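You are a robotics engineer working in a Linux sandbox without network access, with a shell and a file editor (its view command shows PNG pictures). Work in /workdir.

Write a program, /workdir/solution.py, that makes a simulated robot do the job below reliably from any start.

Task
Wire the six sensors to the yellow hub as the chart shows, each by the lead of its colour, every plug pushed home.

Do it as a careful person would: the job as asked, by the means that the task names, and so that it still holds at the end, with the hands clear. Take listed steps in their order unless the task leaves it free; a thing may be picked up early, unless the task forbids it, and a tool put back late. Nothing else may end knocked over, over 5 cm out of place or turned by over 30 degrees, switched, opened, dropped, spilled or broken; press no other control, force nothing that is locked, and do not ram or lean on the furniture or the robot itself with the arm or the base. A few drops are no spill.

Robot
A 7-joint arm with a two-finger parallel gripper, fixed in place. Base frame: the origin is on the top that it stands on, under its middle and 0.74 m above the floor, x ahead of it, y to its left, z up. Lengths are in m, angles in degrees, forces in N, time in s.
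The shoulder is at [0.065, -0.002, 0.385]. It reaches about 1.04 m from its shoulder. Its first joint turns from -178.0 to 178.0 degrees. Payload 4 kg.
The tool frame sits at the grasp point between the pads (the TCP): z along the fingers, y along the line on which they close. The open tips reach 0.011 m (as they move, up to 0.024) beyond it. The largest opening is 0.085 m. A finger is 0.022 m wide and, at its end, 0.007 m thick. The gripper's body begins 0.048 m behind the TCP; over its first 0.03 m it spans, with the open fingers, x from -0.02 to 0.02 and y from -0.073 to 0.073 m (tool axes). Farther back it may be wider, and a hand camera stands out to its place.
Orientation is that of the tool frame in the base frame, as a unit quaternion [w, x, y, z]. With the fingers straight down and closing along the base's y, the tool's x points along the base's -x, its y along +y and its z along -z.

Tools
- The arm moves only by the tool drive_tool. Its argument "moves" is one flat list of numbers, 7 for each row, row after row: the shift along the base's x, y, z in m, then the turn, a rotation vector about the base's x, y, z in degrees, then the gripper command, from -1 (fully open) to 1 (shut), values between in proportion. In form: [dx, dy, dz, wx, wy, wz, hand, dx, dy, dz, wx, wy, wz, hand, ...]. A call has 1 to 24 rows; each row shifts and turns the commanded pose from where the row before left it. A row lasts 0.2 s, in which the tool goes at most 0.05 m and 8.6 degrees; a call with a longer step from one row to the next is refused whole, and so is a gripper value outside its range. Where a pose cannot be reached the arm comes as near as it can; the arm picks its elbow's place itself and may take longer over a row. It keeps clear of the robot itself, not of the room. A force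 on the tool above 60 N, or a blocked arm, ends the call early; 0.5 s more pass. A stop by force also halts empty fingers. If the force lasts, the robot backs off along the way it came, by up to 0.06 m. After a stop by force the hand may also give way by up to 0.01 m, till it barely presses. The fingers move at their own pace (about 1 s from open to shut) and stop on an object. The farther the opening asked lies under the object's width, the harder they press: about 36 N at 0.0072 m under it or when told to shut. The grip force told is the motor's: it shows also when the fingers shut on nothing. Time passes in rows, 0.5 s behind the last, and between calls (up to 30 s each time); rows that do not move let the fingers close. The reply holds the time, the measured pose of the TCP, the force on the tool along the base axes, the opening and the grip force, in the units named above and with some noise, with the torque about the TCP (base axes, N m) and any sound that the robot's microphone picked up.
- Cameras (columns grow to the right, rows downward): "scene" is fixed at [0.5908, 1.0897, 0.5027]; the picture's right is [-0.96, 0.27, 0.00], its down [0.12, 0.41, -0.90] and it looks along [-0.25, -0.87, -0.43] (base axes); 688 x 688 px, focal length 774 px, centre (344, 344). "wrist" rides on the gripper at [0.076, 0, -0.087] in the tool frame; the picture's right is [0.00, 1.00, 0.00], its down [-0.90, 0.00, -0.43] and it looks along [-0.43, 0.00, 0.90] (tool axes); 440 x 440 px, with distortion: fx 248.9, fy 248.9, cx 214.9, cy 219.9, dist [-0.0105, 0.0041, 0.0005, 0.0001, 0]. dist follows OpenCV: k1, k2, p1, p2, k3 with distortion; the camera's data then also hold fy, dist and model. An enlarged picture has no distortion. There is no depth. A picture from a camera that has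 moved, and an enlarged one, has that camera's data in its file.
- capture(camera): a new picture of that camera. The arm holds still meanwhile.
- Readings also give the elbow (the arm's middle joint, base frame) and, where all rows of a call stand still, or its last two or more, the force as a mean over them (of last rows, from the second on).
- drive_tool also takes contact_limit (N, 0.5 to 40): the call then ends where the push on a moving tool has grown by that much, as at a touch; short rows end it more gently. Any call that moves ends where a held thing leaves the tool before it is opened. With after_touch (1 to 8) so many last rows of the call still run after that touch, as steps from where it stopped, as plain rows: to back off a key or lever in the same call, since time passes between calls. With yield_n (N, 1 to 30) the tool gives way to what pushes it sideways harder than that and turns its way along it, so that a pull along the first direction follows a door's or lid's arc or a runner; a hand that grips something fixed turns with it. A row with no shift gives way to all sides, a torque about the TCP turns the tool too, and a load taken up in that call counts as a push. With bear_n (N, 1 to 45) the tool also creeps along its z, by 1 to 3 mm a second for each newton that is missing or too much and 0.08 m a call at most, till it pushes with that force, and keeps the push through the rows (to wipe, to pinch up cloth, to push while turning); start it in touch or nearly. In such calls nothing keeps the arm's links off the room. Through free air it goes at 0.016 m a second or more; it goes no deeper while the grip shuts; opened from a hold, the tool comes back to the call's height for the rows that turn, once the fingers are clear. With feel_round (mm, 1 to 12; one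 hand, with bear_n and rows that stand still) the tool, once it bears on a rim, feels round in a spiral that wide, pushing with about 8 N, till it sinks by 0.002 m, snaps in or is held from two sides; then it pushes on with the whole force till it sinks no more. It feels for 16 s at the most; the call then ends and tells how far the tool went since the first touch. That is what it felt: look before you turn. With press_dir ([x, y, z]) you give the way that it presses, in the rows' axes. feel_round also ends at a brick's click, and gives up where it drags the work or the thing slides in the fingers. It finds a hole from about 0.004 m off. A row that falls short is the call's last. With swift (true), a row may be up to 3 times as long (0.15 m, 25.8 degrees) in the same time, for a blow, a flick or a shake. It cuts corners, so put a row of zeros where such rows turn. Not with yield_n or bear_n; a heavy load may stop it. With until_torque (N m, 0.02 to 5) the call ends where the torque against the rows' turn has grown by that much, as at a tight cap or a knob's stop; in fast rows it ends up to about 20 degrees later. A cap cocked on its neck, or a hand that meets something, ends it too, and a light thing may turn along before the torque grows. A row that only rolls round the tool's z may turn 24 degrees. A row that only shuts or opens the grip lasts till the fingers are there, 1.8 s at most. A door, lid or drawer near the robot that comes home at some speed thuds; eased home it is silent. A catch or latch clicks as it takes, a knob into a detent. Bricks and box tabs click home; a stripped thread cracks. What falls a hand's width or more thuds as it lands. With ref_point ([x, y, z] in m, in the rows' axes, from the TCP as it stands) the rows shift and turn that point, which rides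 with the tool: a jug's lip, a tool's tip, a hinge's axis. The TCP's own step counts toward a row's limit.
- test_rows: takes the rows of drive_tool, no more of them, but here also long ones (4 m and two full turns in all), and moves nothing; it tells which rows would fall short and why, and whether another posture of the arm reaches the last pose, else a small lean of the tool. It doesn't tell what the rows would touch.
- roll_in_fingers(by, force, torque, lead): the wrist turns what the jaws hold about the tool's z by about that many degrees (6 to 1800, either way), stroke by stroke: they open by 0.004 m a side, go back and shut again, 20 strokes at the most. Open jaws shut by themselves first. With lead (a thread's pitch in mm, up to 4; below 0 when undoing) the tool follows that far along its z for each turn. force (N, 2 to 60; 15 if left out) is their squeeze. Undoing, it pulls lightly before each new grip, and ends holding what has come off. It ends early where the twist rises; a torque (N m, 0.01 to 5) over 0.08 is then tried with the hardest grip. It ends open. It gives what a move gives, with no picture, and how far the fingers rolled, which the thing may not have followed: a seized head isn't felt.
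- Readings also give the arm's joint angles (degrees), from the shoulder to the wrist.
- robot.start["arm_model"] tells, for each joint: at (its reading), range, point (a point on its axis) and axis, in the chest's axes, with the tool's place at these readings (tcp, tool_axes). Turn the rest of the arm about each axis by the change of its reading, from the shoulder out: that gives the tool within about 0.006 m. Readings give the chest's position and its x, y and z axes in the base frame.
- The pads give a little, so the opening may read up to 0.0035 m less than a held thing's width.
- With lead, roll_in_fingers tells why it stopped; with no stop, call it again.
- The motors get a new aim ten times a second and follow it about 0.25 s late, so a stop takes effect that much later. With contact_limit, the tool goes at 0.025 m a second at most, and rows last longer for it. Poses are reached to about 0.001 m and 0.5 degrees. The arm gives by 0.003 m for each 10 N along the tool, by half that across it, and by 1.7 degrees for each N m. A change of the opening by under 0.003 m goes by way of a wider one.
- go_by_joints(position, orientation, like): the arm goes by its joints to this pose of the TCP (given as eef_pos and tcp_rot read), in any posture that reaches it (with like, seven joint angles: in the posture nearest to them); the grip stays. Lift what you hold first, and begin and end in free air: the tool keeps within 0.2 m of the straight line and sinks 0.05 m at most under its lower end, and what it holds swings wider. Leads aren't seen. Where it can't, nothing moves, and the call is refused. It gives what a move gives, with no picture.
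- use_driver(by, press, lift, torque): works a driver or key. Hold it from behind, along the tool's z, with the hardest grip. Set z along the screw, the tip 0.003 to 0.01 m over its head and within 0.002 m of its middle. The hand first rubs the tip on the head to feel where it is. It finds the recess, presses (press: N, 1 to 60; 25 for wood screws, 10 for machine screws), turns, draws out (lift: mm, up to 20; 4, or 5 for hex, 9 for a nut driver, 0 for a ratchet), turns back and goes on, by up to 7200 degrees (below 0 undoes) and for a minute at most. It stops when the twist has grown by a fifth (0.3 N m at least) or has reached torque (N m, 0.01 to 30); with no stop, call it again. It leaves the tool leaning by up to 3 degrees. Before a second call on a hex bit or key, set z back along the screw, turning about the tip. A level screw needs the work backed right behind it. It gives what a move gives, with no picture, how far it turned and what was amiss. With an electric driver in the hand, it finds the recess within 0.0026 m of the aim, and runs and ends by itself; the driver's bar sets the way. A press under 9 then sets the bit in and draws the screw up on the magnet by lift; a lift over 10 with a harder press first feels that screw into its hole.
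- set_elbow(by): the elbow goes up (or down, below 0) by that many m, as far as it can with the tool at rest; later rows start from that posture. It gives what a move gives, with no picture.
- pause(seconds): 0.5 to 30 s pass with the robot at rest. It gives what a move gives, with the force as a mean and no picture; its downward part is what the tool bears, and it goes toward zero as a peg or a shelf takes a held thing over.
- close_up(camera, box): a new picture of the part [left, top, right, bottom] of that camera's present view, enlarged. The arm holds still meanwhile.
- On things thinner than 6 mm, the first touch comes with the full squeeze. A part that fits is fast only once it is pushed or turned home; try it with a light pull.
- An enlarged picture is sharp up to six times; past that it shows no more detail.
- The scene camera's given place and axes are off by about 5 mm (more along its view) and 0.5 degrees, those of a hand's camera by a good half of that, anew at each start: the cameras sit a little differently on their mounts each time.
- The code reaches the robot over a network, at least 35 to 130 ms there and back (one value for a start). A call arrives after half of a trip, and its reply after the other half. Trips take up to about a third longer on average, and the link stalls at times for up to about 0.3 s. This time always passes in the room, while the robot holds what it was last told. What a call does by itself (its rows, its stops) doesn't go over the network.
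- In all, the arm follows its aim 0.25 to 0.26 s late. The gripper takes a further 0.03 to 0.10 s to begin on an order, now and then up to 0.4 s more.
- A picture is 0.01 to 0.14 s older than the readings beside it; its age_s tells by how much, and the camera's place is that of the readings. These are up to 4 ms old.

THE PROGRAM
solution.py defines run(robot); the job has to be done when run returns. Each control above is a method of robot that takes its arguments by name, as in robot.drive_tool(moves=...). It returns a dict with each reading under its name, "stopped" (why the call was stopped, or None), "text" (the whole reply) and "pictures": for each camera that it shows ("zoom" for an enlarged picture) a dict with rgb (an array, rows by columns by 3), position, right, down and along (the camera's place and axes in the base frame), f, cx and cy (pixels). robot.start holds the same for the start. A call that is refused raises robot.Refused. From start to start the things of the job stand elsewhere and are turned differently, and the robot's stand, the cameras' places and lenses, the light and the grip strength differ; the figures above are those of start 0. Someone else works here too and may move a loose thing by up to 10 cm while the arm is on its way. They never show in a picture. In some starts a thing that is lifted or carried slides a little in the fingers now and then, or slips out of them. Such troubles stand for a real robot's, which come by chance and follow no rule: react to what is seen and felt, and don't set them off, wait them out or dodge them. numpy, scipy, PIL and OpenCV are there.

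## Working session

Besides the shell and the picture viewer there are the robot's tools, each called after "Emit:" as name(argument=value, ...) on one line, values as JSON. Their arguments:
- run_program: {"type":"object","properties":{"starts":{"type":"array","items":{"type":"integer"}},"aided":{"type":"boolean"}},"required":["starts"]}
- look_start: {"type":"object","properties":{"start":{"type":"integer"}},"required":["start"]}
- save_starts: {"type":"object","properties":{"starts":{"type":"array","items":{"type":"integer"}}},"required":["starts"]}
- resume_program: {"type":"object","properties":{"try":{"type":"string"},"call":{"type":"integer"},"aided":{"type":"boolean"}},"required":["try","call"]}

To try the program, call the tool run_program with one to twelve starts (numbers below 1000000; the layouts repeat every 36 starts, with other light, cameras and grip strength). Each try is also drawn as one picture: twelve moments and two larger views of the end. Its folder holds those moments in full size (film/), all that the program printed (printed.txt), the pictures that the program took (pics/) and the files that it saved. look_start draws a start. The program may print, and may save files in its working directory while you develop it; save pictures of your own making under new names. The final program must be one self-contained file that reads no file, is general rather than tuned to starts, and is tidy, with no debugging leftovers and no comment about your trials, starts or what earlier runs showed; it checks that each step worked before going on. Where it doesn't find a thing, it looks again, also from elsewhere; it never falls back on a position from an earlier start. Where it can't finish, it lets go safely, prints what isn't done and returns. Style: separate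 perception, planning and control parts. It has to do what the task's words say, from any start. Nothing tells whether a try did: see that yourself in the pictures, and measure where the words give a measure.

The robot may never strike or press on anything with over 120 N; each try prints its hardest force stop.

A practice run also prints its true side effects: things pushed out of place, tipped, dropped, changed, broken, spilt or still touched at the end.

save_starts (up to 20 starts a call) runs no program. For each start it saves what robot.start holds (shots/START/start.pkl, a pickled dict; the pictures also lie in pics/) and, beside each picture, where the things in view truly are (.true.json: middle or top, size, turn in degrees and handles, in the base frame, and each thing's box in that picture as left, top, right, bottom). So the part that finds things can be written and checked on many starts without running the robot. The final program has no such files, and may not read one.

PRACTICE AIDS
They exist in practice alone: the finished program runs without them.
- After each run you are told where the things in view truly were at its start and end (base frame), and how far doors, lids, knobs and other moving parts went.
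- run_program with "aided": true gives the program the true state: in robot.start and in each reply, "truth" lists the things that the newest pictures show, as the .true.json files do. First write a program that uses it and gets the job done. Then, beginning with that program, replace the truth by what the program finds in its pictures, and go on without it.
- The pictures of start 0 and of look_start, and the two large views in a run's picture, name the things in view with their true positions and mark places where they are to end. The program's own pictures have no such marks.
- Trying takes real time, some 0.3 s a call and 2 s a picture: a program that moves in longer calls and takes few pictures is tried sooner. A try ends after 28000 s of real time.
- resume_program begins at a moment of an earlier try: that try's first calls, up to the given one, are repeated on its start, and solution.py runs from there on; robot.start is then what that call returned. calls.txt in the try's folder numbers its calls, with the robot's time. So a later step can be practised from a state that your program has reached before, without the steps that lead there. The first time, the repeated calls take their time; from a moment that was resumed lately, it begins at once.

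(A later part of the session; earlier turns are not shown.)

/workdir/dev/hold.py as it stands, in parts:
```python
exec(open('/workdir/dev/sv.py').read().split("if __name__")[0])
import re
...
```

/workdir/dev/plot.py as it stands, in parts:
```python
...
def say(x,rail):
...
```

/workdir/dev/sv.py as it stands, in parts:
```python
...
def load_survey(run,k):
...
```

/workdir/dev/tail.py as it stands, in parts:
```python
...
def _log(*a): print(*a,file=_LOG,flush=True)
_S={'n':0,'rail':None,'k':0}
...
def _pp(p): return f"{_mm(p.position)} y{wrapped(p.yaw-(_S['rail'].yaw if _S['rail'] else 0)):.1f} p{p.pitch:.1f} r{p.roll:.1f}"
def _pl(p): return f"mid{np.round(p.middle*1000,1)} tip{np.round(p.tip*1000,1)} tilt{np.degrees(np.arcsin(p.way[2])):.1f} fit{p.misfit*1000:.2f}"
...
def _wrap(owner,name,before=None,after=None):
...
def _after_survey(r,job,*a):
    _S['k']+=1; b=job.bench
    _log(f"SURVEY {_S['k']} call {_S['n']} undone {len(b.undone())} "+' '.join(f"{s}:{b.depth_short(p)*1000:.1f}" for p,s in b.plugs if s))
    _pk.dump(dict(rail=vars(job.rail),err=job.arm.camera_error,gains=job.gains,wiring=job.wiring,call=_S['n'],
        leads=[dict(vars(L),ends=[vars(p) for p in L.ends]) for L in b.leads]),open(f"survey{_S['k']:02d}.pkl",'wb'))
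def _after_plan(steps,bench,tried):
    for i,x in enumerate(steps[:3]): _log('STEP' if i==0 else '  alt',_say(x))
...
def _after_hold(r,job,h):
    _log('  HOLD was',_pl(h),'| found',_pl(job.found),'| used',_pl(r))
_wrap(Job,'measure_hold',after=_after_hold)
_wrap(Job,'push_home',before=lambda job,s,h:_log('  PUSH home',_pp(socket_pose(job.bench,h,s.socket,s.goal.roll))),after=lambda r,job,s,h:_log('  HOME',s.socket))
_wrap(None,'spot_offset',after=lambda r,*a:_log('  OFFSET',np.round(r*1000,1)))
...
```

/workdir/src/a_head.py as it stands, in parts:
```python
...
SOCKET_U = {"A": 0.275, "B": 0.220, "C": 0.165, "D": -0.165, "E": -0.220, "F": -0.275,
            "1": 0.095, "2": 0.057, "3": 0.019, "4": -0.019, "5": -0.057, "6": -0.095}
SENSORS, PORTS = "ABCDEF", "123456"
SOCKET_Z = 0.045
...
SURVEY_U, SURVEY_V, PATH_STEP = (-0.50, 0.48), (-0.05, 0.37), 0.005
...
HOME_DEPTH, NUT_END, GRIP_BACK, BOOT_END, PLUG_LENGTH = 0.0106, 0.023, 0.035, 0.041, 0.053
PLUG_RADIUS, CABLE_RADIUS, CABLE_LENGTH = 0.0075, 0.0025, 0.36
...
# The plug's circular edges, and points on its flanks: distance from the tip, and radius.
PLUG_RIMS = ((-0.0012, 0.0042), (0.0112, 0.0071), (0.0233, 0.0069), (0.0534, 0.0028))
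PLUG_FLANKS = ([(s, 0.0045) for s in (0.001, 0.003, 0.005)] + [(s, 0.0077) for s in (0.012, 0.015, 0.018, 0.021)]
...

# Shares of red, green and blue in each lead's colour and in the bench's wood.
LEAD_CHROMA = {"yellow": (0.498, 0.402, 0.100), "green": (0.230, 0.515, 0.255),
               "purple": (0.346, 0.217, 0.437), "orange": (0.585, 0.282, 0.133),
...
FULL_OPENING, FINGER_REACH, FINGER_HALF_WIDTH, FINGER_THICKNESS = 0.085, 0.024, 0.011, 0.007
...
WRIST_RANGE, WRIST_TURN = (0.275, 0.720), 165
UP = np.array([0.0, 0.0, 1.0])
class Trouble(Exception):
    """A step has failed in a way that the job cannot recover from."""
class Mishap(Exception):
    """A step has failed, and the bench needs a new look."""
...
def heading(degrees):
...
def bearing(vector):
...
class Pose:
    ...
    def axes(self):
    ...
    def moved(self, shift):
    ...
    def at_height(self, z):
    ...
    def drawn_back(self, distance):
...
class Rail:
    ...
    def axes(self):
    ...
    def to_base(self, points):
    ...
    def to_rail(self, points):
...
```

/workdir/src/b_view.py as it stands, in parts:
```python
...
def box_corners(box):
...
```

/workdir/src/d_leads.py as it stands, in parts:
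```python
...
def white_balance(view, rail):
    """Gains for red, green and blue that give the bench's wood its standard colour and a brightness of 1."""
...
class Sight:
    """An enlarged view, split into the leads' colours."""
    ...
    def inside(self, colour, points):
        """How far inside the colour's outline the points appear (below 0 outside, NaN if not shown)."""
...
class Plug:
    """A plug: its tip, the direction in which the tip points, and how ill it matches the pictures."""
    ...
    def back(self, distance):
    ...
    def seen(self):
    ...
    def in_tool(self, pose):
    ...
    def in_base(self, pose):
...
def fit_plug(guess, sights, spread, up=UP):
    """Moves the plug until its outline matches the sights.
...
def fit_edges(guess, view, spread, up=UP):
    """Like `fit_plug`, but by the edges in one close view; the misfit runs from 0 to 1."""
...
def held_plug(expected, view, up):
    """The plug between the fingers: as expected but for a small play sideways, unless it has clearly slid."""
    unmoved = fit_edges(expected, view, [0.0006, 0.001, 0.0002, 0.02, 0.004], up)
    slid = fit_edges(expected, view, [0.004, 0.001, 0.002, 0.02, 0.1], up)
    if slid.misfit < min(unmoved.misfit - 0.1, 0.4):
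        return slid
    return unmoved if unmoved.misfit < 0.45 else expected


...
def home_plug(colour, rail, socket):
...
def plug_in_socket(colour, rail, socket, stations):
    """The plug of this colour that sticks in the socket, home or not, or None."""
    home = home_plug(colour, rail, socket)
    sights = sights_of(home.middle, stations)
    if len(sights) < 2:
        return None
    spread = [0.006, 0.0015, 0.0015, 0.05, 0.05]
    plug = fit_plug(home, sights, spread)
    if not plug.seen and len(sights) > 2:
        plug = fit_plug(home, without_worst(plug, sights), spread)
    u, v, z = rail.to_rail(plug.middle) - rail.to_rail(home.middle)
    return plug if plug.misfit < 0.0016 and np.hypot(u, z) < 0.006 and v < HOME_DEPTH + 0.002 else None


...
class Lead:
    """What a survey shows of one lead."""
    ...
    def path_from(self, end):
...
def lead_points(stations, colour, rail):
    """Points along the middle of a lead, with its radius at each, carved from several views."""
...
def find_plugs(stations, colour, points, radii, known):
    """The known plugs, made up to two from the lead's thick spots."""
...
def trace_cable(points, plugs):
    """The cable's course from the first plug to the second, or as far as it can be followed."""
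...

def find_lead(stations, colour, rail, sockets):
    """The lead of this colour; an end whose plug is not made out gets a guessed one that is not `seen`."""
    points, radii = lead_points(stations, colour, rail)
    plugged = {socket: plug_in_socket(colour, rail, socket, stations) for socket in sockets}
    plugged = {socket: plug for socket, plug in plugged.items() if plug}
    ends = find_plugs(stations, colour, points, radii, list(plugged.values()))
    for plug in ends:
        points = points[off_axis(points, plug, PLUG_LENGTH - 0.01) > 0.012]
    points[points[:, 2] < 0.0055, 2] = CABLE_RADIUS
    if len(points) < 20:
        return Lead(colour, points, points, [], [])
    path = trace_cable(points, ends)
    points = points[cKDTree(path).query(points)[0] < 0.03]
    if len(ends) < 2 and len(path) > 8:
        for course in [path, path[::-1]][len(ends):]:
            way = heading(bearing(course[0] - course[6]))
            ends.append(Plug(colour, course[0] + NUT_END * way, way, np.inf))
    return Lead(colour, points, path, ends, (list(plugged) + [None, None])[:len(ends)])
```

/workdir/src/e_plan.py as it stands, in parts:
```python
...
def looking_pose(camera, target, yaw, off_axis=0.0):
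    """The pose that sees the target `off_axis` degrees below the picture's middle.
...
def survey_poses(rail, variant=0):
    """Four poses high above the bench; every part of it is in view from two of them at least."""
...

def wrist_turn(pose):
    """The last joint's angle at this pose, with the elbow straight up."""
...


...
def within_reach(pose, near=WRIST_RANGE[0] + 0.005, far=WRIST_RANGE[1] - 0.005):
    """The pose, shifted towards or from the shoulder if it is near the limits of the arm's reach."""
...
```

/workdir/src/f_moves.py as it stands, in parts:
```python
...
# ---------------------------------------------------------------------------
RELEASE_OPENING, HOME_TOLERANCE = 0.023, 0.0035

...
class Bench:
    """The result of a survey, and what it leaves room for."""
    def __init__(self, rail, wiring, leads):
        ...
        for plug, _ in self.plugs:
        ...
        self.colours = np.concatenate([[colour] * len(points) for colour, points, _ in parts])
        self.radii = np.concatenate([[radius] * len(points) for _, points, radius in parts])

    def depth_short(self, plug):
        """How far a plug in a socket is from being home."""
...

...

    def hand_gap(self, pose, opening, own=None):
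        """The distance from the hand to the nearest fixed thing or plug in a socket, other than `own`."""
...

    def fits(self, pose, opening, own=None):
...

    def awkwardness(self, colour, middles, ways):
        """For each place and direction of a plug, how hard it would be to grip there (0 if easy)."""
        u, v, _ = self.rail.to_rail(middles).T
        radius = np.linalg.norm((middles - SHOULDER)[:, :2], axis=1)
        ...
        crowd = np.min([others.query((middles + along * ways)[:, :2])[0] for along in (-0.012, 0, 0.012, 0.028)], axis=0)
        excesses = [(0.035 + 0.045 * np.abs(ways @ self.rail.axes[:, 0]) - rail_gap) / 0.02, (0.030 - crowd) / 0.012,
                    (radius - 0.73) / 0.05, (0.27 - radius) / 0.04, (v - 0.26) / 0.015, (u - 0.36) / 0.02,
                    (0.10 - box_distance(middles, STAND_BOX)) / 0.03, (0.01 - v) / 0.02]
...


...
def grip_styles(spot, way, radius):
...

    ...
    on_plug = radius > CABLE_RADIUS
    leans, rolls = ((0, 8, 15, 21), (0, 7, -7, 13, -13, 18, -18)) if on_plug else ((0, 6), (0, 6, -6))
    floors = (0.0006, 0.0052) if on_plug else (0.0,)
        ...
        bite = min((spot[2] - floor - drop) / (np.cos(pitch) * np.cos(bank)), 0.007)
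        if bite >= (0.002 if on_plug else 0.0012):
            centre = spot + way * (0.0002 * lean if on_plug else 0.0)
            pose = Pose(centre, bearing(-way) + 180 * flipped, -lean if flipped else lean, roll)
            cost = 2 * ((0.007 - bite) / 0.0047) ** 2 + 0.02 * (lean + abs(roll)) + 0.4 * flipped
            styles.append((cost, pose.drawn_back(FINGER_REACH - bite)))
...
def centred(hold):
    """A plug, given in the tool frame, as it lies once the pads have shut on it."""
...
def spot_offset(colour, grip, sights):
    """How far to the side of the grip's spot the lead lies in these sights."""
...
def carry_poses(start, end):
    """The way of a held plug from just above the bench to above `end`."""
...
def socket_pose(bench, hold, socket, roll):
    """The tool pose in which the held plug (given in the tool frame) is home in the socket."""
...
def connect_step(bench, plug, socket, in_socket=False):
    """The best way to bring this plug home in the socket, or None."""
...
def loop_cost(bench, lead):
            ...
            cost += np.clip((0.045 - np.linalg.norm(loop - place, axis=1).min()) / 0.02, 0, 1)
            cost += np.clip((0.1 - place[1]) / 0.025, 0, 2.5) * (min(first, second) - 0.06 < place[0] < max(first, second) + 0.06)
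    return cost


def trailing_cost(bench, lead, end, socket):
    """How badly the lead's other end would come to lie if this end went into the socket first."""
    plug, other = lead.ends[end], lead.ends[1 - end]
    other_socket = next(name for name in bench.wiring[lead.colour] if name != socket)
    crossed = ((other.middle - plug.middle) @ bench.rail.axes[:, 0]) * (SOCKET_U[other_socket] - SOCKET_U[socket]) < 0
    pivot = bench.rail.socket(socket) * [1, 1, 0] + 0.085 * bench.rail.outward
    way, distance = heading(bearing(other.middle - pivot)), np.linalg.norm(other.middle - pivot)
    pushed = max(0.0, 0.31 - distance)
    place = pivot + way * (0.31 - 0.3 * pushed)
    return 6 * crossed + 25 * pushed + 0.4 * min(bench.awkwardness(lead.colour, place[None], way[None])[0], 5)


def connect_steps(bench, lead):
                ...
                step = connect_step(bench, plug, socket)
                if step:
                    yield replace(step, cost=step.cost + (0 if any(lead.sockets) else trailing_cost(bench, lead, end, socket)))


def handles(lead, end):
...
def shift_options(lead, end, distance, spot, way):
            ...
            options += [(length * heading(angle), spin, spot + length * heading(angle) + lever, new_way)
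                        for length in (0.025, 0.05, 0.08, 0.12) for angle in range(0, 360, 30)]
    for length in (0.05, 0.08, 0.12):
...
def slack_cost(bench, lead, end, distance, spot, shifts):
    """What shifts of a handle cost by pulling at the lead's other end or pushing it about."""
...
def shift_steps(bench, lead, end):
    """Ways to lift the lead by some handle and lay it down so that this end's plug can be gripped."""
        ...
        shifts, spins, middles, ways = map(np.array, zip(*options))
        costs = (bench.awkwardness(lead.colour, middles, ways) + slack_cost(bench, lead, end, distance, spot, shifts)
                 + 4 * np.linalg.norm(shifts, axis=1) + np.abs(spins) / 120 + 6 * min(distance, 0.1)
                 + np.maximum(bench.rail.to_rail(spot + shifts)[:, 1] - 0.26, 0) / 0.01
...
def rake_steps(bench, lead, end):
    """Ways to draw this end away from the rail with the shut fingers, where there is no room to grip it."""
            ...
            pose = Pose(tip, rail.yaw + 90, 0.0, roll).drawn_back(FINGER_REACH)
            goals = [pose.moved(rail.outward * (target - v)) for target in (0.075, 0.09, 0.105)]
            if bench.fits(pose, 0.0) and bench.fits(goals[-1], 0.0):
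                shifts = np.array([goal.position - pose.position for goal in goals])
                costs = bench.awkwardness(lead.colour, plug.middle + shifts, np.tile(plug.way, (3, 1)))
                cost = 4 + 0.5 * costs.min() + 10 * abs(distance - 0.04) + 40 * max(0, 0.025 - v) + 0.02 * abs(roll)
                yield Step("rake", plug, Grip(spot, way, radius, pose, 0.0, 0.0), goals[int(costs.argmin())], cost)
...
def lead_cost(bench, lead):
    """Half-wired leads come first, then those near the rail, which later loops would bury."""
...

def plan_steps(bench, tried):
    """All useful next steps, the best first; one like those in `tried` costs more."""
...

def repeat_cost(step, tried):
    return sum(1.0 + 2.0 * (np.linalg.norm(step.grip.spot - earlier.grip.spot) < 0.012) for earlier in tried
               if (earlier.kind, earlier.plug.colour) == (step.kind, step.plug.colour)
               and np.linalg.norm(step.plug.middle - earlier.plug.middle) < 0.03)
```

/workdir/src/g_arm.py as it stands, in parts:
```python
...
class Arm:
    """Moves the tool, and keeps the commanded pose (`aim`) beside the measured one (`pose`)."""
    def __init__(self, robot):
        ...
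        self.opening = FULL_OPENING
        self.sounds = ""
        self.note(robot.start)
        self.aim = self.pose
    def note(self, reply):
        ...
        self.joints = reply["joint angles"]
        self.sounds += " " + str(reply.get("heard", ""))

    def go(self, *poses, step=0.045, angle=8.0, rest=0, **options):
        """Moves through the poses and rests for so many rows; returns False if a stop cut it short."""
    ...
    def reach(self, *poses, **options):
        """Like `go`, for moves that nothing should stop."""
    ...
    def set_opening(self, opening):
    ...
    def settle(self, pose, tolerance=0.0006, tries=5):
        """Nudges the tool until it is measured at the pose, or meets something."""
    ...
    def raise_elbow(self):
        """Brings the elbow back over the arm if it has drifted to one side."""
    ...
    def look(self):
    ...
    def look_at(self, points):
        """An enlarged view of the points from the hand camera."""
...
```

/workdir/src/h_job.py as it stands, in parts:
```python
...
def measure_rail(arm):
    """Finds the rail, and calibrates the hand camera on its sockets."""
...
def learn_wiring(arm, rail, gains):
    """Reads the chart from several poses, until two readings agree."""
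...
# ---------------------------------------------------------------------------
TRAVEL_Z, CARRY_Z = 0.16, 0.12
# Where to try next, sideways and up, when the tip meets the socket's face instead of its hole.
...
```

```bash
cd /workdir && python3 - <<'EOF'
def edit(f,*pairs):
    s=open(f).read()
    for a,b in pairs:
        assert a in s,(f,a[:60]); s=s.replace(a,b)
    open(f,'w').write(s)
s=open('src/a_head.py').read(); i=s.index('PLUG_RIMS'); j=s.index('\n# Shares of red')
s=s[:i]+'''PLUG_RIMS = ((0.00075, 0.00445), (0.01055, 0.0073), (0.02295, 0.0072), (0.0532, 0.0030))
PLUG_FLANKS = ([(s, 0.0045) for s in (0.001, 0.003, 0.005)] + [(s, 0.00785) for s in (0.012, 0.015, 0.018, 0.021)]
               + [(0.034, 0.0075), (0.038, 0.0075), (0.046, 0.0042), (0.048, 0.0038), (0.050, 0.0034), (0.052, 0.0030)])
'''+s[j:]
open('src/a_head.py','w').write(s)
edit('src/d_leads.py',
('[0.0006, 0.001, 0.0002, 0.02, 0.004]','[0.001, 0.001, 0.0004, 0.02, 0.008]'),
('min(unmoved.misfit - 0.1, 0.4)','min(unmoved.misfit - 0.05, 0.35)'),
('unmoved.misfit < 0.45','unmoved.misfit < 0.4'),
('''def find_lead(stations, colour, rail, sockets):
    """The lead of this colour; an end whose plug is not made out gets a guessed one that is not `seen`."""
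    points, radii = lead_points(stations, colour, rail)
    plugged = {socket: plug_in_socket(colour, rail, socket, stations) for socket in sockets}
    plugged = {socket: plug for socket, plug in plugged.items() if plug}
    ends = find_plugs(stations, colour, points, radii, list(plugged.values()))
''','''def socket_of(plug, rail, sockets):
    """The one of these sockets that the plug sticks in, or None."""
    for socket in sockets:
        u, v, z = rail.to_rail(plug.middle) - rail.to_rail(home_plug(plug.colour, rail, socket).middle)
        if np.hypot(u, z) < 0.007 and v < HOME_DEPTH + 0.002 and plug.way @ rail.outward < -0.9:
            return socket
    return None


def find_lead(stations, colour, rail, sockets, filled):
    """The lead of this colour; an end whose plug is not made out gets a guessed one that is not `seen`.

    The sockets in `filled` are known to hold their plugs, even if other leads cover them.
    """
    points, radii = lead_points(stations, colour, rail)
    plugged = [plug_in_socket(colour, rail, socket, stations) or (socket in filled and home_plug(colour, rail, socket))
               for socket in sockets]
    ends = find_plugs(stations, colour, points, radii, [plug for plug in plugged if plug])
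'''),
('''    if len(points) < 20:
        return Lead(colour, points, points, [], [])
    path = trace_cable(points, ends)
    points = points[cKDTree(path).query(points)[0] < 0.03]
    if len(ends) < 2 and len(path) > 8:
        for course in [path, path[::-1]][len(ends):]:
            way = heading(bearing(course[0] - course[6]))
            ends.append(Plug(colour, course[0] + NUT_END * way, way, np.inf))
    return Lead(colour, points, path, ends, (list(plugged) + [None, None])[:len(ends)])
''','''    if len(points) < 20 and not ends:
        return Lead(colour, points, points, [], [])
    path = trace_cable(points, ends)
    points = points[cKDTree(path).query(points)[0] < 0.03]
    if len(path) <= 8 and len(ends) < 2:
        if not ends:
            return Lead(colour, points, points, [], [])
        path = ends[0].back(PLUG_LENGTH + np.arange(0, CABLE_LENGTH / 2, PATH_STEP))
    for course in [path, path[::-1]][len(ends):]:
        way = heading(bearing(course[0] - course[6]))
        ends.append(Plug(colour, course[0] + NUT_END * way, way, np.inf))
    return Lead(colour, points, path, ends, [socket_of(plug, rail, sockets) for plug in ends])
'''),
('''    u, v, z = rail.to_rail(plug.middle) - rail.to_rail(home.middle)
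    return plug if plug.misfit < 0.0016 and np.hypot(u, z) < 0.006 and v < HOME_DEPTH + 0.002 else None
''','''    return plug if plug.misfit < 0.0016 and socket_of(plug, rail, socket) else None


def depth_short(plug, rail):
    """How far a plug in a socket is from being home."""
    return rail.to_rail(plug.tip)[1] + HOME_DEPTH


def inspect_socket(colour, rail, socket, sight):
    """How far the socket's plug is from home in a close sight; None if no plug of this colour is in it."""
    home = home_plug(colour, rail, socket)
    if np.sum(sight.inside(colour, home.back(np.linspace(NUT_END, PLUG_LENGTH, 15))) > 0.001) < 4:
        return None
    return depth_short(fit_edges(home, sight.view, [0.003, 0.0006, 0.0003, 0.025, 0.01]), rail)
'''))
edit('src/e_plan.py',
('''def wrist_turn(pose):''','''def inspection_pose(rail, sockets, variant):
    """A pose that sees the plugs in these sockets from above."""
    u = np.mean([SOCKET_U[socket] for socket in sockets])
    camera = rail.to_base([u + 0.03 * variant, 0.075 + 0.04 * variant, 0.27])
    return looking_pose(camera, rail.to_base([u, 0.02, SOCKET_Z]), rail.yaw + 90, -8)


def wrist_turn(pose):'''))
s=open('src/f_moves.py').read(); i=s.index('    def depth_short'); j=s.index('    def hand_gap')
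s=s[:i]+s[j:]; open('src/f_moves.py','w').write(s)
edit('src/f_moves.py',
("RELEASE_OPENING, HOME_TOLERANCE = 0.023, 0.0035","RELEASE_OPENING = 0.023"),
('''        self.radii = np.concatenate([[radius] * len(points) for _, points, radius in parts])
''','''        self.radii = np.concatenate([[radius] * len(points) for _, points, radius in parts])
        self.anchored = np.isin(self.colours, [plug.colour for plug, socket in self.plugs if socket])
'''),
('''    def awkwardness(self''','''    def covered(self, colour, points, reach):
        """For each point of a lead, whether another lead passes over it within this reach."""
        others = self.points[self.colours != colour]
        near = np.linalg.norm(points[:, None, :2] - others[:, :2], axis=-1) < reach
        return np.any(near & (others[:, 2] > points[:, 2:] + 0.004), axis=1)

    def in_the_way(self, colour, spot, shifts):
        """For each low move of the fingers from the spot, how far they would run into other leads' hanging cables."""
        hanging = self.points[self.anchored & (self.colours != colour) & (self.points[:, 2] > 0.012), :2]
        ways = spot[:2] + np.linspace(0, 1, 9)[:, None, None] * shifts[:, :2]
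        gaps = cKDTree(np.vstack([hanging, [9.0, 9.0]])).query(ways)[0]
        return np.maximum(np.minimum(gaps[0], 0.025) - gaps.min(0), 0)

    def awkwardness(self'''),
('(0.030 - crowd) / 0.012','(0.036 - crowd) / 0.014'),
('(v - 0.26) / 0.015, (u - 0.36) / 0.02','(v - 0.26) / 0.012, (u - 0.35) / 0.015'),
('else ((0, 6), (0, 6, -6))','else ((0, 8, 16, 24), (0, 6, -6))'),
('''        if bite >= (0.002 if on_plug else 0.0012):
''','''        corner_bite = bite + 0.9 * FINGER_HALF_WIDTH * np.tan(pitch)
        if bite >= 0.002 if on_plug else corner_bite >= 0.0012:
'''),
('''            cost = 2 * ((0.007 - bite) / 0.0047) ** 2''','''            cost = 2 * ((0.007 - max(bite, 0.001)) / 0.0047) ** 2'''),
('''    u, v, _ = self.rail.to_rail(middles).T''','''    u, v, _ = self.rail.to_rail(middles).T'''),
('''(min(first, second) - 0.06 < place[0] < max(first, second) + 0.06)
    return cost
''','''(min(first, second) - 0.06 < place[0] < max(first, second) + 0.06)
    for other in bench.leads:
        if other.ends and not all(other.sockets) and other is not lead:
            u, v, _ = bench.rail.to_rail(other.path).T
            cost += sum(np.clip((0.13 - v[np.abs(u - leg) < 0.01].min(initial=1.0)) / 0.06, 0, 1.2) for leg in (first, second))
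    return cost


def cover_cost(bench, lead, end):
    """The risk that lifting this end scoops up other leads, or winds it round them."""
    plug, path = lead.ends[end], lead.path_from(end)
    on_plug = bench.covered(lead.colour, plug.back(np.linspace(-0.004, PLUG_LENGTH + 0.01, 12)), 0.011).any()
    crossings = ndimage.label(bench.covered(lead.colour, path[:int(0.2 / PATH_STEP)], 0.007))[1]
    return 7.0 * on_plug + 1.0 * crossings
'''),
('''                if step:
                    yield replace(step, cost=step.cost + (0 if any(lead.sockets) else trailing_cost(bench, lead, end, socket)))
''','''                if step:
                    trailing = 0 if any(lead.sockets) else trailing_cost(bench, lead, end, socket)
                    yield end, replace(step, cost=step.cost + cover_cost(bench, lead, end) + trailing)
'''),
('''for length in (0.025, 0.05, 0.08, 0.12) for angle''','''for length in (0.04, 0.07, 0.10, 0.13) for angle'''),
('''        costs = (bench.awkwardness(lead.colour, middles, ways) + slack_cost(bench, lead, end, distance, spot, shifts)
                 + 4 * np.linalg.norm(shifts, axis=1)''','''        sprung_back = middles + 0.3 * (plug.middle - middles)
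        costs = (0.7 * bench.awkwardness(lead.colour, middles, ways) + 0.5 * bench.awkwardness(lead.colour, sprung_back, ways)
                 + slack_cost(bench, lead, end, distance, spot, shifts) + 200 * bench.in_the_way(lead.colour, spot, shifts)
                 + 3 * np.linalg.norm(shifts, axis=1)'''),
('for target in (0.075, 0.09, 0.105)]','for target in (0.09, 0.105, 0.12)]'),
('''costs = bench.awkwardness(lead.colour, plug.middle + shifts, np.tile(plug.way, (3, 1)))
''','''costs = (bench.awkwardness(lead.colour, plug.middle + 0.85 * shifts, np.tile(plug.way, (3, 1)))
                         + 300 * bench.in_the_way(lead.colour, tip, shifts))
'''))
s=open('src/f_moves.py').read(); i=s.index('def plan_steps')
s=s[:i]+'''def repeat_cost(step, tried):
    """What speaks against a step among those tried since a plug last went home."""
    cost = 0.0
    for earlier in tried:
        if earlier.plug.colour == step.plug.colour:
            cost += 1.2 * (step.kind != "connect")
            if earlier.kind == step.kind and np.linalg.norm(step.plug.middle - earlier.plug.middle) < 0.03:
                cost += 0.8 + 2.0 * (np.linalg.norm(step.grip.spot - earlier.grip.spot) < 0.015)
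    return cost


def lead_steps(bench, lead, tried):
    """Ways to connect the lead's loose ends and, if none is good, ways to move them to better places."""
    connects = list(connect_steps(bench, lead))
    steps = [step for _, step in connects]
    if min((step.cost + repeat_cost(step, tried) for step in steps), default=np.inf) > 2.5:
        for end in (0, 1):
            if not lead.sockets[end]:
                easy = any(own == end and step.cost + repeat_cost(step, tried) < 4 for own, step in connects)
                steps += [replace(step, cost=step.cost + 3 * easy)
                          for step in (*shift_steps(bench, lead, end), *rake_steps(bench, lead, end))]
    return steps


def plan_steps(bench, unsure, tried):
    """All useful next steps, the best first.  The plugs in the `unsure` sockets need another push."""
    pushes = [connect_step(bench, plug, socket, in_socket=True) for plug, socket in bench.plugs if socket in unsure]
    steps = [replace(step, cost=-5.0) for step in pushes if step]
    for lead in bench.leads:
        if lead.ends and not all(lead.sockets):
            priority = lead_cost(bench, lead)
            steps += [replace(step, cost=step.cost + priority) for step in lead_steps(bench, lead, tried)]
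    return sorted((replace(step, cost=step.cost + repeat_cost(step, tried)) for step in steps), key=lambda step: step.cost)


'''
open('src/f_moves.py','w').write(s)
edit('src/g_arm.py',
('''        self.sounds = ""
''','''        self.snaps = self.pops = 0
'''),
('''        self.sounds += " " + str(reply.get("heard", ""))
''','''        self.snaps += "snap" in str(reply.get("heard"))
        self.pops += "pop" in str(reply.get("heard"))
'''))
s=open('src/h_job.py').read(); i=s.index('TRAVEL_Z, CARRY_Z')
s=s[:i]+'''CLEAR_Z = 0.26
# The push at which a move among the leads ends; a plug needs 10 N to be pulled out.
GENTLE = 6.0
# Where to try next, sideways and up, when the tip meets the socket's face instead of its hole.
SEARCH_OFFSETS = ((0, 0), (0, -0.0028), (0, 0.0028), (0.0022, 0), (-0.0022, 0), (0, -0.0055), (0, 0.0055))
MOST_STEPS = 70


class Job:
    """Surveys the bench, does the best step, and goes on so until every plug is home."""

    def __init__(self, arm):
        self.arm = arm
        self.rail = measure_rail(arm)
        self.gains = white_balance(arm.look(), self.rail)
        self.wiring = learn_wiring(arm, self.rail, self.gains)
        self.colour_at = {socket: colour for colour, sockets in self.wiring.items() for socket in sockets}
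        self.bench = None
        self.filled = set()     # the sockets that hold their plugs
        self.unsure = set()     # those of them whose plugs may not be home
        self.pushed_again = []  # the sockets whose plugs have had another full push
        self.tried = []         # the steps since a plug last went home
        self.picked_at = None

    def undone(self):
        return [f"{colour} lead to {'sensor' if socket in SENSORS else 'hub port'} {socket}"
                for socket, colour in self.colour_at.items() if socket not in self.filled - self.unsure]

    def work(self):
        actions = {"connect": self.connect, "shift": self.shift, "rake": self.rake}
        idle = 0
        for _ in range(MOST_STEPS):
            self.survey(idle)
            if not self.undone():
                self.inspect()
                if not self.undone():
                    return
            steps = plan_steps(self.bench, self.unsure, self.tried)
            idle = 0 if steps else idle + 1
            if idle > 3:
                raise Trouble("no way was found to get hold of the remaining plugs")
            if steps:
                self.tried.append(steps[0])
                try:
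                    actions[steps[0].kind](steps[0])
                except Mishap as mishap:
                    print(f"{steps[0].plug.colour} lead: {mishap}; looking again")
                self.withdraw()
        raise Trouble("too many steps have failed")

    def doubt(self, socket):
        """Notes that the socket's plug looks short of home, unless two full pushes have shown that it is not."""
        if self.pushed_again.count(socket) < 2:
            self.unsure.add(socket)

    def survey(self, variant):
        """Looks at the whole bench from above, and finds the leads."""
        arm, rail, stations = self.arm, self.rail, []
        arm.opening, arm.aim = FULL_OPENING, arm.pose
        for pose in survey_poses(rail, variant):
            arm.go(pose, rest=1)
            arm.raise_elbow()
            stations.append([self.sight_of(rail.to_base([u, 0.155, 0.0]), 0.17) for u in (-0.3, 0.0, 0.3)])
        if arm.pops:
            self.filled, self.pushed_again, arm.pops = set(), [], 0
        leads = [find_lead(stations, colour, rail, sockets, self.filled) for colour, sockets in self.wiring.items()]
        self.bench = Bench(rail, self.wiring, leads)
        self.filled = {socket for _, socket in self.bench.plugs if socket}
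        self.unsure &= self.filled
        for plug, socket in self.bench.plugs:
            if socket and depth_short(plug, rail) > 0.004:
                self.doubt(socket)

    def inspect(self):
        """Looks closely at every socket, to see that its plug is there and home."""
        for sockets in ("DEF", "456", "123", "ABC"):
            shorts = {socket: [] for socket in sockets}
            for variant in (0, 1):
                self.arm.go(inspection_pose(self.rail, sockets, variant), rest=1)
                for socket in sockets:
                    sight = self.sight_of(self.rail.socket(socket) + 0.02 * self.rail.outward, 0.035)
                    shorts[socket].append(inspect_socket(self.colour_at[socket], self.rail, socket, sight))
            self.shorts = shorts
            for socket, found in shorts.items():
                found = [short for short in found if short is not None]
                if not found:
                    self.filled.discard(socket)
                elif np.mean(found) > 0.0012:
                    self.doubt(socket)
        self.arm.go(survey_poses(self.rail)[2])

    def sight_of(self, point, reach):
        corners = point + box_corners(((-reach, reach), (-reach, reach), (0.0, 0.0))) @ self.rail.axes.T
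        return Sight(self.arm.look_at(corners), self.gains)

    def look_closely(self, grip):
        """Brings the hand over the grip, and returns two sights of the spot taken on the way."""
        arm, above = self.arm, grip.pose.drawn_back(0.05)
        high = above.moved(0.07 * UP)
        beside = [within_reach(high.moved(side * 0.05 * grip.pose.axes[:, 1])) for side in (1, -1)]
        aside = max(beside, key=lambda pose: self.bench.hand_gap(pose, grip.opening))
        arm.opening = grip.opening
        arm.reach(within_reach(aside.moved(0.06 * UP)), aside, rest=1)
        sights = [self.sight_of(grip.spot, 0.045)]
        arm.reach(within_reach(high), within_reach(above, *WRIST_RANGE), step=0.02, rest=1)
        return sights + [self.sight_of(grip.spot, 0.04)]

    def refind(self, plug, sights):
        found = fit_plug(plug, sights, [0.004, 0.004, 0.004, 0.2, 0.15])
        if not found.seen or np.linalg.norm(found.middle - plug.middle) > 0.012:
            raise Mishap("the plug is not where it was seen")
        return found

    def take(self, grip):
        """Comes down on the spot and shuts the fingers on the lead."""
        arm = self.arm
        arm.opening = grip.opening
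        arm.reach(grip.pose.drawn_back(0.025), contact_limit=2 * GENTLE)
        arm.settle(grip.pose.drawn_back(0.025), tolerance=0.001, tries=3)
        if arm.go(grip.pose.drawn_back(0.001), step=0.005, contact_limit=GENTLE):
            arm.settle(grip.pose, tries=3)
        if (grip.pose.position - arm.pose.position) @ grip.pose.axes[:, 2] > 0.4 * grip.radius + 0.001:
            raise Mishap("something is under the fingers")
        self.picked_at = arm.pose
        arm.set_opening(0.0)
        self.check_hold(grip)

    def check_hold(self, grip):
        if not -0.0036 < self.arm.width - 2 * grip.radius < 0.003:
            raise Mishap("the fingers do not hold what they should")

    def connect(self, step):
        """Grips the plug, carries it to its socket and pushes it home."""
        arm = self.arm
        plug = self.refind(step.plug, self.look_closely(step.grip))
        step = connect_step(self.bench, plug, step.socket, step.in_socket)
        if not step:
            raise Mishap("there is no room to grip the plug")
        self.take(step.grip)
        if step.in_socket:
            self.push_again(step)
        else:
            hold = centred(step.plug.in_tool(arm.pose))
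            self.carry(step)
            self.insert(step, hold)

    def carry(self, step):
        """Brings the gripped plug over the other leads, to just in front of its socket."""
        arm = self.arm
        before = step.goal.moved(self.rail.outward * (HOME_DEPTH + LOOK_GAP))
        lifted = arm.aim.drawn_back(0.03)
        if not arm.go(lifted, *carry_poses(lifted, before), before, step=0.02, contact_limit=GENTLE):
            self.check_hold(step.grip)
            raise Mishap("the lead is caught")

    def measure_hold(self, hold):
        """Where the plug now lies in the fingers."""
        pose = self.arm.pose
        expected = hold.in_base(pose)
        view = self.arm.look_at(expected.back(np.array([-0.016, PLUG_LENGTH + 0.016])))
        return held_plug(expected, view, -pose.axes[:, 2]).in_tool(pose)

    def insert(self, step, hold):
        """Feels for the socket's hole with the tip, and pushes the plug in until it snaps."""
        arm, outward = self.arm, self.rail.outward
        for sideways, up in SEARCH_OFFSETS:
            self.check_hold(step.grip)
            hold = self.measure_hold(hold)
            home = socket_pose(self.bench, hold, step.socket, step.goal.roll).moved(self.rail.axes @ [sideways, 0, up])
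            before = home.moved(outward * (HOME_DEPTH + 0.004))
            arm.reach(before, step=0.005, contact_limit=2 * GENTLE)
            arm.settle(before)
            snaps = arm.snaps
            arm.go(home, step=0.004, rest=2)
            if (arm.pose.position - home.position) @ outward < 0.008:
                self.press(home, snaps)
            if arm.snaps > snaps or (arm.pose.position - home.position) @ outward < 0.003:
                self.let_go_in_socket()
                self.filled.add(step.socket)
                self.unsure |= set() if arm.snaps > snaps else {step.socket}
                self.tried = []
                return
            arm.reach(home.moved(outward * (HOME_DEPTH + LOOK_GAP)), step=0.008, rest=1)
        raise Mishap("the plug did not go into its socket")

    def press(self, home, snaps):
        """Pushes the plug on, by aiming ever farther beyond home, until it snaps or the force is ample."""
        arm, outward = self.arm, self.rail.outward
        for beyond in (0.013, 0.019, 0.025, 0.031):
            if arm.snaps > snaps or arm.force @ outward > 26:
                break
            arm.go(home.moved(-beyond * outward), step=0.003, rest=2)

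    def push_again(self, step):
        """Gives a plug that is in its socket a full push."""
        arm, snaps = self.arm, self.arm.snaps
        home = arm.pose.moved(-self.rail.outward * max(depth_short(step.plug, self.rail), 0.0))
        self.press(home, snaps)
        self.check_hold(step.grip)
        if arm.snaps > snaps or (arm.pose.position - home.position) @ self.rail.outward < 0.001:
            self.unsure.discard(step.socket)
            self.pushed_again.append(step.socket)
        self.let_go_in_socket()

    def let_go_in_socket(self):
        """Takes the push off, and opens the fingers."""
        arm = self.arm
        arm.go(arm.aim.moved(self.rail.outward * ((arm.pose.position - arm.aim.position) @ self.rail.outward)), step=0.008)
        arm.set_opening(RELEASE_OPENING)

    def shift(self, step):
        """Lifts the lead by a plug or by its cable, and lays it down elsewhere."""
        arm, grip = self.arm, step.grip
        offset = spot_offset(step.plug.colour, grip, self.look_closely(grip))
        self.take(replace(grip, pose=grip.pose.moved(offset)))
        if not arm.go(arm.aim.drawn_back(0.02), step.goal.moved(0.02 * UP), step=0.012, contact_limit=0.7 * GENTLE):
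            arm.go(arm.aim.moved(0.2 * (self.picked_at.position - arm.aim.position) * [1, 1, 0]))
        arm.go(arm.aim.at_height(step.goal.position[2]), step=0.005, contact_limit=0.5 * GENTLE)
        arm.set_opening(grip.opening)

    def rake(self, step):
        """Sets the shut fingers down behind the lead, or on it, and draws it away from the rail."""
        arm, grip = self.arm, step.grip
        spot_offset(step.plug.colour, grip, self.look_closely(replace(grip, opening=RELEASE_OPENING)))
        arm.set_opening(0.0)
        arm.reach(grip.pose.drawn_back(0.015), contact_limit=GENTLE)
        arm.settle(grip.pose.drawn_back(0.015), tries=3)
        floor = grip.pose.at_height(FINGER_REACH * -grip.pose.axes[2, 2] + 0.0005)
        touched = not arm.go(floor, step=0.003, contact_limit=4)
        options = dict(bear_n=6) if touched else dict(contact_limit=GENTLE)
        arm.go(arm.aim.moved(step.goal.position - grip.pose.position), step=0.006, **options)
        arm.aim = arm.pose

    def withdraw(self):
        """Lays down what the fingers may still hold, and lifts the hand clear."""
        arm = self.arm
        if arm.opening == 0 and arm.width > 0.001:
            self.put_back()
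        arm.go(arm.aim.drawn_back(0.04), contact_limit=GENTLE)
        for limit, swing in ((5, 40), (5, -80), (8, 40), (12, 0), (20, 0), (35, 0), (35, 0)):
            if arm.go(within_reach(arm.aim.at_height(max(CLEAR_Z, arm.aim.position[2]))), contact_limit=limit):
                return
            self.shake_off(swing)

    def put_back(self):
        """Returns the held lead to where it was picked up."""
        arm, above = self.arm, self.picked_at.drawn_back(0.03)
        if np.linalg.norm(arm.pose.position - self.picked_at.position) > 0.04:
            arm.go(*carry_poses(arm.aim, above), above, step=0.02, contact_limit=2 * GENTLE)
        arm.go(arm.aim.at_height(self.picked_at.position[2] + 0.001), step=0.005, contact_limit=GENTLE)
        arm.set_opening(arm.width + 0.012)

    def shake_off(self, swing):
        """Slackens a cable that hangs on the hand, and lets it slip off by turning and working the fingers."""
        arm = self.arm
        slack = arm.aim.moved(0.03 * self.rail.outward).at_height(max(arm.aim.position[2] - 0.04, min(arm.aim.position[2], 0.115)))
        for pose in (within_reach(slack), replace(within_reach(slack), yaw=slack.yaw + swing)):
            if self.bench.fits(pose, arm.opening):
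                arm.go(pose, contact_limit=GENTLE)
        if self.bench.fits(arm.aim, FULL_OPENING):
            arm.set_opening(RELEASE_OPENING if arm.opening == FULL_OPENING else FULL_OPENING)


def run(robot):
    job = None
    try:
        job = Job(Arm(robot))
        job.work()
        print("All twelve plugs are home.")
    except (Trouble, robot.Refused) as trouble:
        if job:
            job.withdraw()
        print(f"Stopped: {trouble}.  Not done: {', '.join(job.undone()) if job else 'all six leads'}.")
'''
s=s.replace("CLEAR_Z = 0.26","CLEAR_Z, LOOK_GAP = 0.26, 0.020")
open('src/h_job.py','w').write(s)
edit('dev/tail.py',
("undone {len(b.undone())} ","undone {len(job.undone())} "),("b.depth_short(p)","depth_short(p,job.rail)"),
("call=_S['n'],","call=_S['n'],per=3,"),
("def _after_plan(steps,bench,tried):","def _after_plan(steps,bench,unsure,tried):"),
("_log('  HOLD was',_pl(h),'| found',_pl(job.found),'| used',_pl(r))","_log('  HOLD was',_pl(h),'| found',_pl(r))"),
("_wrap(Job,'push_home',before=lambda job,s,h:_log('  PUSH home',_pp(socket_pose(job.bench,h,s.socket,s.goal.roll))),after=lambda r,job,s,h:_log('  HOME',s.socket))",
"""_wrap(Job,'insert',before=lambda job,s,h:_log('  PUSH home',_pp(socket_pose(job.bench,h,s.socket,s.goal.roll))),after=lambda r,job,s,h:_log('  HOME',s.socket,'unsure' if s.socket in job.unsure else ''))
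_wrap(Job,'push_again',before=lambda job,s:_log('  AGAIN',s.socket))
_wrap(Job,'shake_off',before=lambda job,s:_log('  SHAKE'))
_wrap(Job,'put_back',before=lambda job:_log('  PUTBACK'))
_wrap(None,'inspect_socket',after=lambda r,c,rail,s,v:_log('  INSPECT',s,None if r is None else round(r*1000,1)))"""))
edit('src/h_job.py',("            self.shorts = shorts\n",""))
edit('dev/sv.py',)
EOF
./build.sh dev/tail.py && cat > dev/t_plan.py <<'EOF'
import sys; args=sys.argv[1:]; sys.argv=sys.argv[:1]
exec(open('/workdir/dev/sv.py').read())
for a in args:
    run,ks=a.split(':')
    for k in ks.split(','):
        b,d=load_survey(run,int(k)); t=time.time(); S=plan_steps(b,set(),[]); seen=set(); print(run,k,f'{time.time()-t:.1f}s')
        for x in S:
            key=(x.kind,x.plug.colour,tuple(x.plug.tip))
            if key not in seen and len(seen)<3: seen.add(key); print('   ',say(x,b.rail))
EOF
python3 dev/t_plan.py 010_start0:1,2,5,7,23,30 010_start3:1,10 010_start18:1,9 010_start34:1,2,12
```

```text
010_start0 1 0.7s
    rake blue plug(98, 26) spot(60, 28, 2) y90 p0 r0 z29.0 o0 -> (60, 100) y90 r0 cost 10.2
    connect purple plug(-27, 54) spot(-27, 54, 8) y-1 p0 r-13 z27.2 o27 -> 5 y90 r0 cost 12.0
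    rake blue plug(-296, 37) spot(-224, 37, 2) y90 p0 r20 z27.6 o0 -> (-216, 106) y90 r20 cost 14.5
010_start0 2 0.9s
    connect purple plug(-26, 83) spot(-26, 83, 8) y11 p0 r-13 z27.2 o27 -> 5 y90 r0 cost 10.0
    shift purple plug(359, 35) spot(359, 35, 8) y-8 p-8 r0 z25.9 o27 -> (330, 63) y-8 r0 cost 10.1
    shift blue plug(102, 76) spot(102, 76, 8) y-0 p0 r0 z29.2 o27 -> (227, 110) y-0 r0 cost 10.9
010_start0 5 0.7s
    shift yellow plug(-47, 130) spot(177, 128, 10) y-6 p0 r0 z26.6 o17 -> (297, 117) y-6 r0 cost 3.1
    shift blue plug(102, 76) spot(102, 76, 8) y-2 p0 r0 z24.6 o27 -> (63, 86) y-2 r0 cost 7.1
    connect blue plug(102, 76) spot(102, 76, 8) y-2 p0 r0 z24.6 o27 -> 6 y-90 r0 cost 10.1
010_start0 7 0.9s
    shift yellow plug(124, 136) spot(222, 151, 2) y31 p0 r0 z24.0 o17 -> (232, 189) y31 r0 cost 1.3
    shift blue plug(102, 76) spot(102, 76, 8) y-1 p0 r0 z24.6 o27 -> (34, 58) y-61 r0 cost 7.8
    connect blue plug(102, 76) spot(102, 76, 8) y-1 p0 r0 z24.6 o27 -> 6 y-90 r0 cost 10.1
010_start0 23 0.7s
    rake blue plug(-310, 61) spot(-230, 47, 8) y90 p0 r20 z32.7 o0 -> (-222, 74) y90 r20 cost 5.1
    connect green plug(-50, 273) spot(-50, 273, 8) y-15 p0 r0 z24.6 o27 -> 1 y90 r0 cost 5.4
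    connect green plug(339, 259) spot(339, 259, 8) y4 p-15 r0 z26.6 o27 -> B y-90 r0 cost 6.8
010_start0 30 0.2s
    shift orange plug(-197, 247) spot(-20, 195, 7) y-47 p0 r0 z24.0 o17 -> (62, 107) y-47 r0 cost 1.0
    rake blue plug(-309, 73) spot(-226, 51, 2) y90 p0 r20 z27.6 o0 -> (-217, 73) y90 r20 cost 5.3
    shift blue plug(-309, 73) spot(-148, 51, 2) y14 p8 r-6 z26.2 o17 -> (-29, 84) y14 r-6 cost 11.6
010_start3 1 0.3s
    connect yellow plug(230, 65) spot(230, 65, 8) y-177 p0 r0 z24.6 o27 -> A y90 r-4 cost 12.1
    connect purple plug(-114, 113) spot(-114, 113, 8) y-1 p0 r13 z27.2 o27 -> 5 y90 r0 cost 12.6
    connect purple plug(278, 110) spot(278, 110, 8) y180 p8 r0 z25.9 o27 -> C y90 r0 cost 13.0
010_start3 10 0.3s
    connect green plug(213, 223) spot(213, 223, 8) y-174 p8 r0 z25.9 o27 -> B y90 r0 cost 6.4
    shift blue plug(60, 75) spot(60, 75, 8) y6 p0 r0 z24.6 o22 -> (80, 41) y66 r0 cost 7.3
    shift blue plug(-335, 72) spot(-228, 72, 2) y-0 p0 r0 z24.0 o17 -> (-193, 92) y-30 r0 cost 7.5
010_start18 1 0.8s
    shift blue plug(27, 54) spot(27, 54, 8) y-175 p0 r18 z27.9 o27 -> (26, 161) y-175 r18 cost 7.6
    connect blue plug(27, 54) spot(27, 54, 8) y-175 p0 r18 z27.9 o27 -> 6 y90 r0 cost 7.9
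    rake blue plug(27, 54) spot(-11, 52, 7) y90 p0 r0 z33.0 o0 -> (-11, 103) y90 r0 cost 8.0
010_start18 9 0.6s
    shift red plug(182, 119) spot(182, 119, 8) y-176 p0 r0 z24.6 o27 -> (216, 99) y-176 r0 cost 4.4
    shift red plug(-207, 103) spot(-207, 103, 8) y-4 p8 r0 z25.9 o27 -> (-136, 103) y-4 r0 cost 5.0
    connect yellow plug(-39, 184) spot(-39, 184, 8) y1 p0 r0 z24.6 o27 -> 3 y90 r0 cost 6.8
010_start34 1 0.7s
    connect purple plug(194, 76) spot(194, 76, 8) y4 p0 r0 z24.6 o27 -> C y-90 r0 cost 17.1
    rake blue plug(103, 21) spot(61, 21, 6) y90 p0 r0 z32.8 o0 -> (61, 123) y90 r0 cost 17.7
    rake blue plug(-290, 24) spot(-252, 24, 7) y90 p0 r10 z33.2 o0 -> (-248, 90) y90 r10 cost 18.4
010_start34 2 0.3s
    connect purple plug(189, 83) spot(189, 83, 8) y157 p0 r0 z24.6 o27 -> C y90 r0 cost 8.6
    connect yellow plug(-79, 179) spot(-79, 179, 8) y-1 p0 r0 z24.6 o27 -> 3 y90 r0 cost 10.6
    connect purple plug(-187, 43) spot(-187, 43, 8) y14 p8 r-13 z28.5 o27 -> 5 y90 r0 cost 11.3
010_start34 12 0.2s
    shift blue plug(116, 139) spot(14, 110, 2) y-173 p0 r0 z24.0 o17 -> (-21, 90) y157 r0 cost 1.8
    connect red plug(29, 163) spot(29, 163, 8) y-170 p0 r13 z27.2 o27 -> 4 y90 r0 cost 4.9
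    connect red plug(-360, 150) spot(-360, 150, 8) y-4 p15 r0 z26.6 o27 -> F y90 r4 cost 5.0
```

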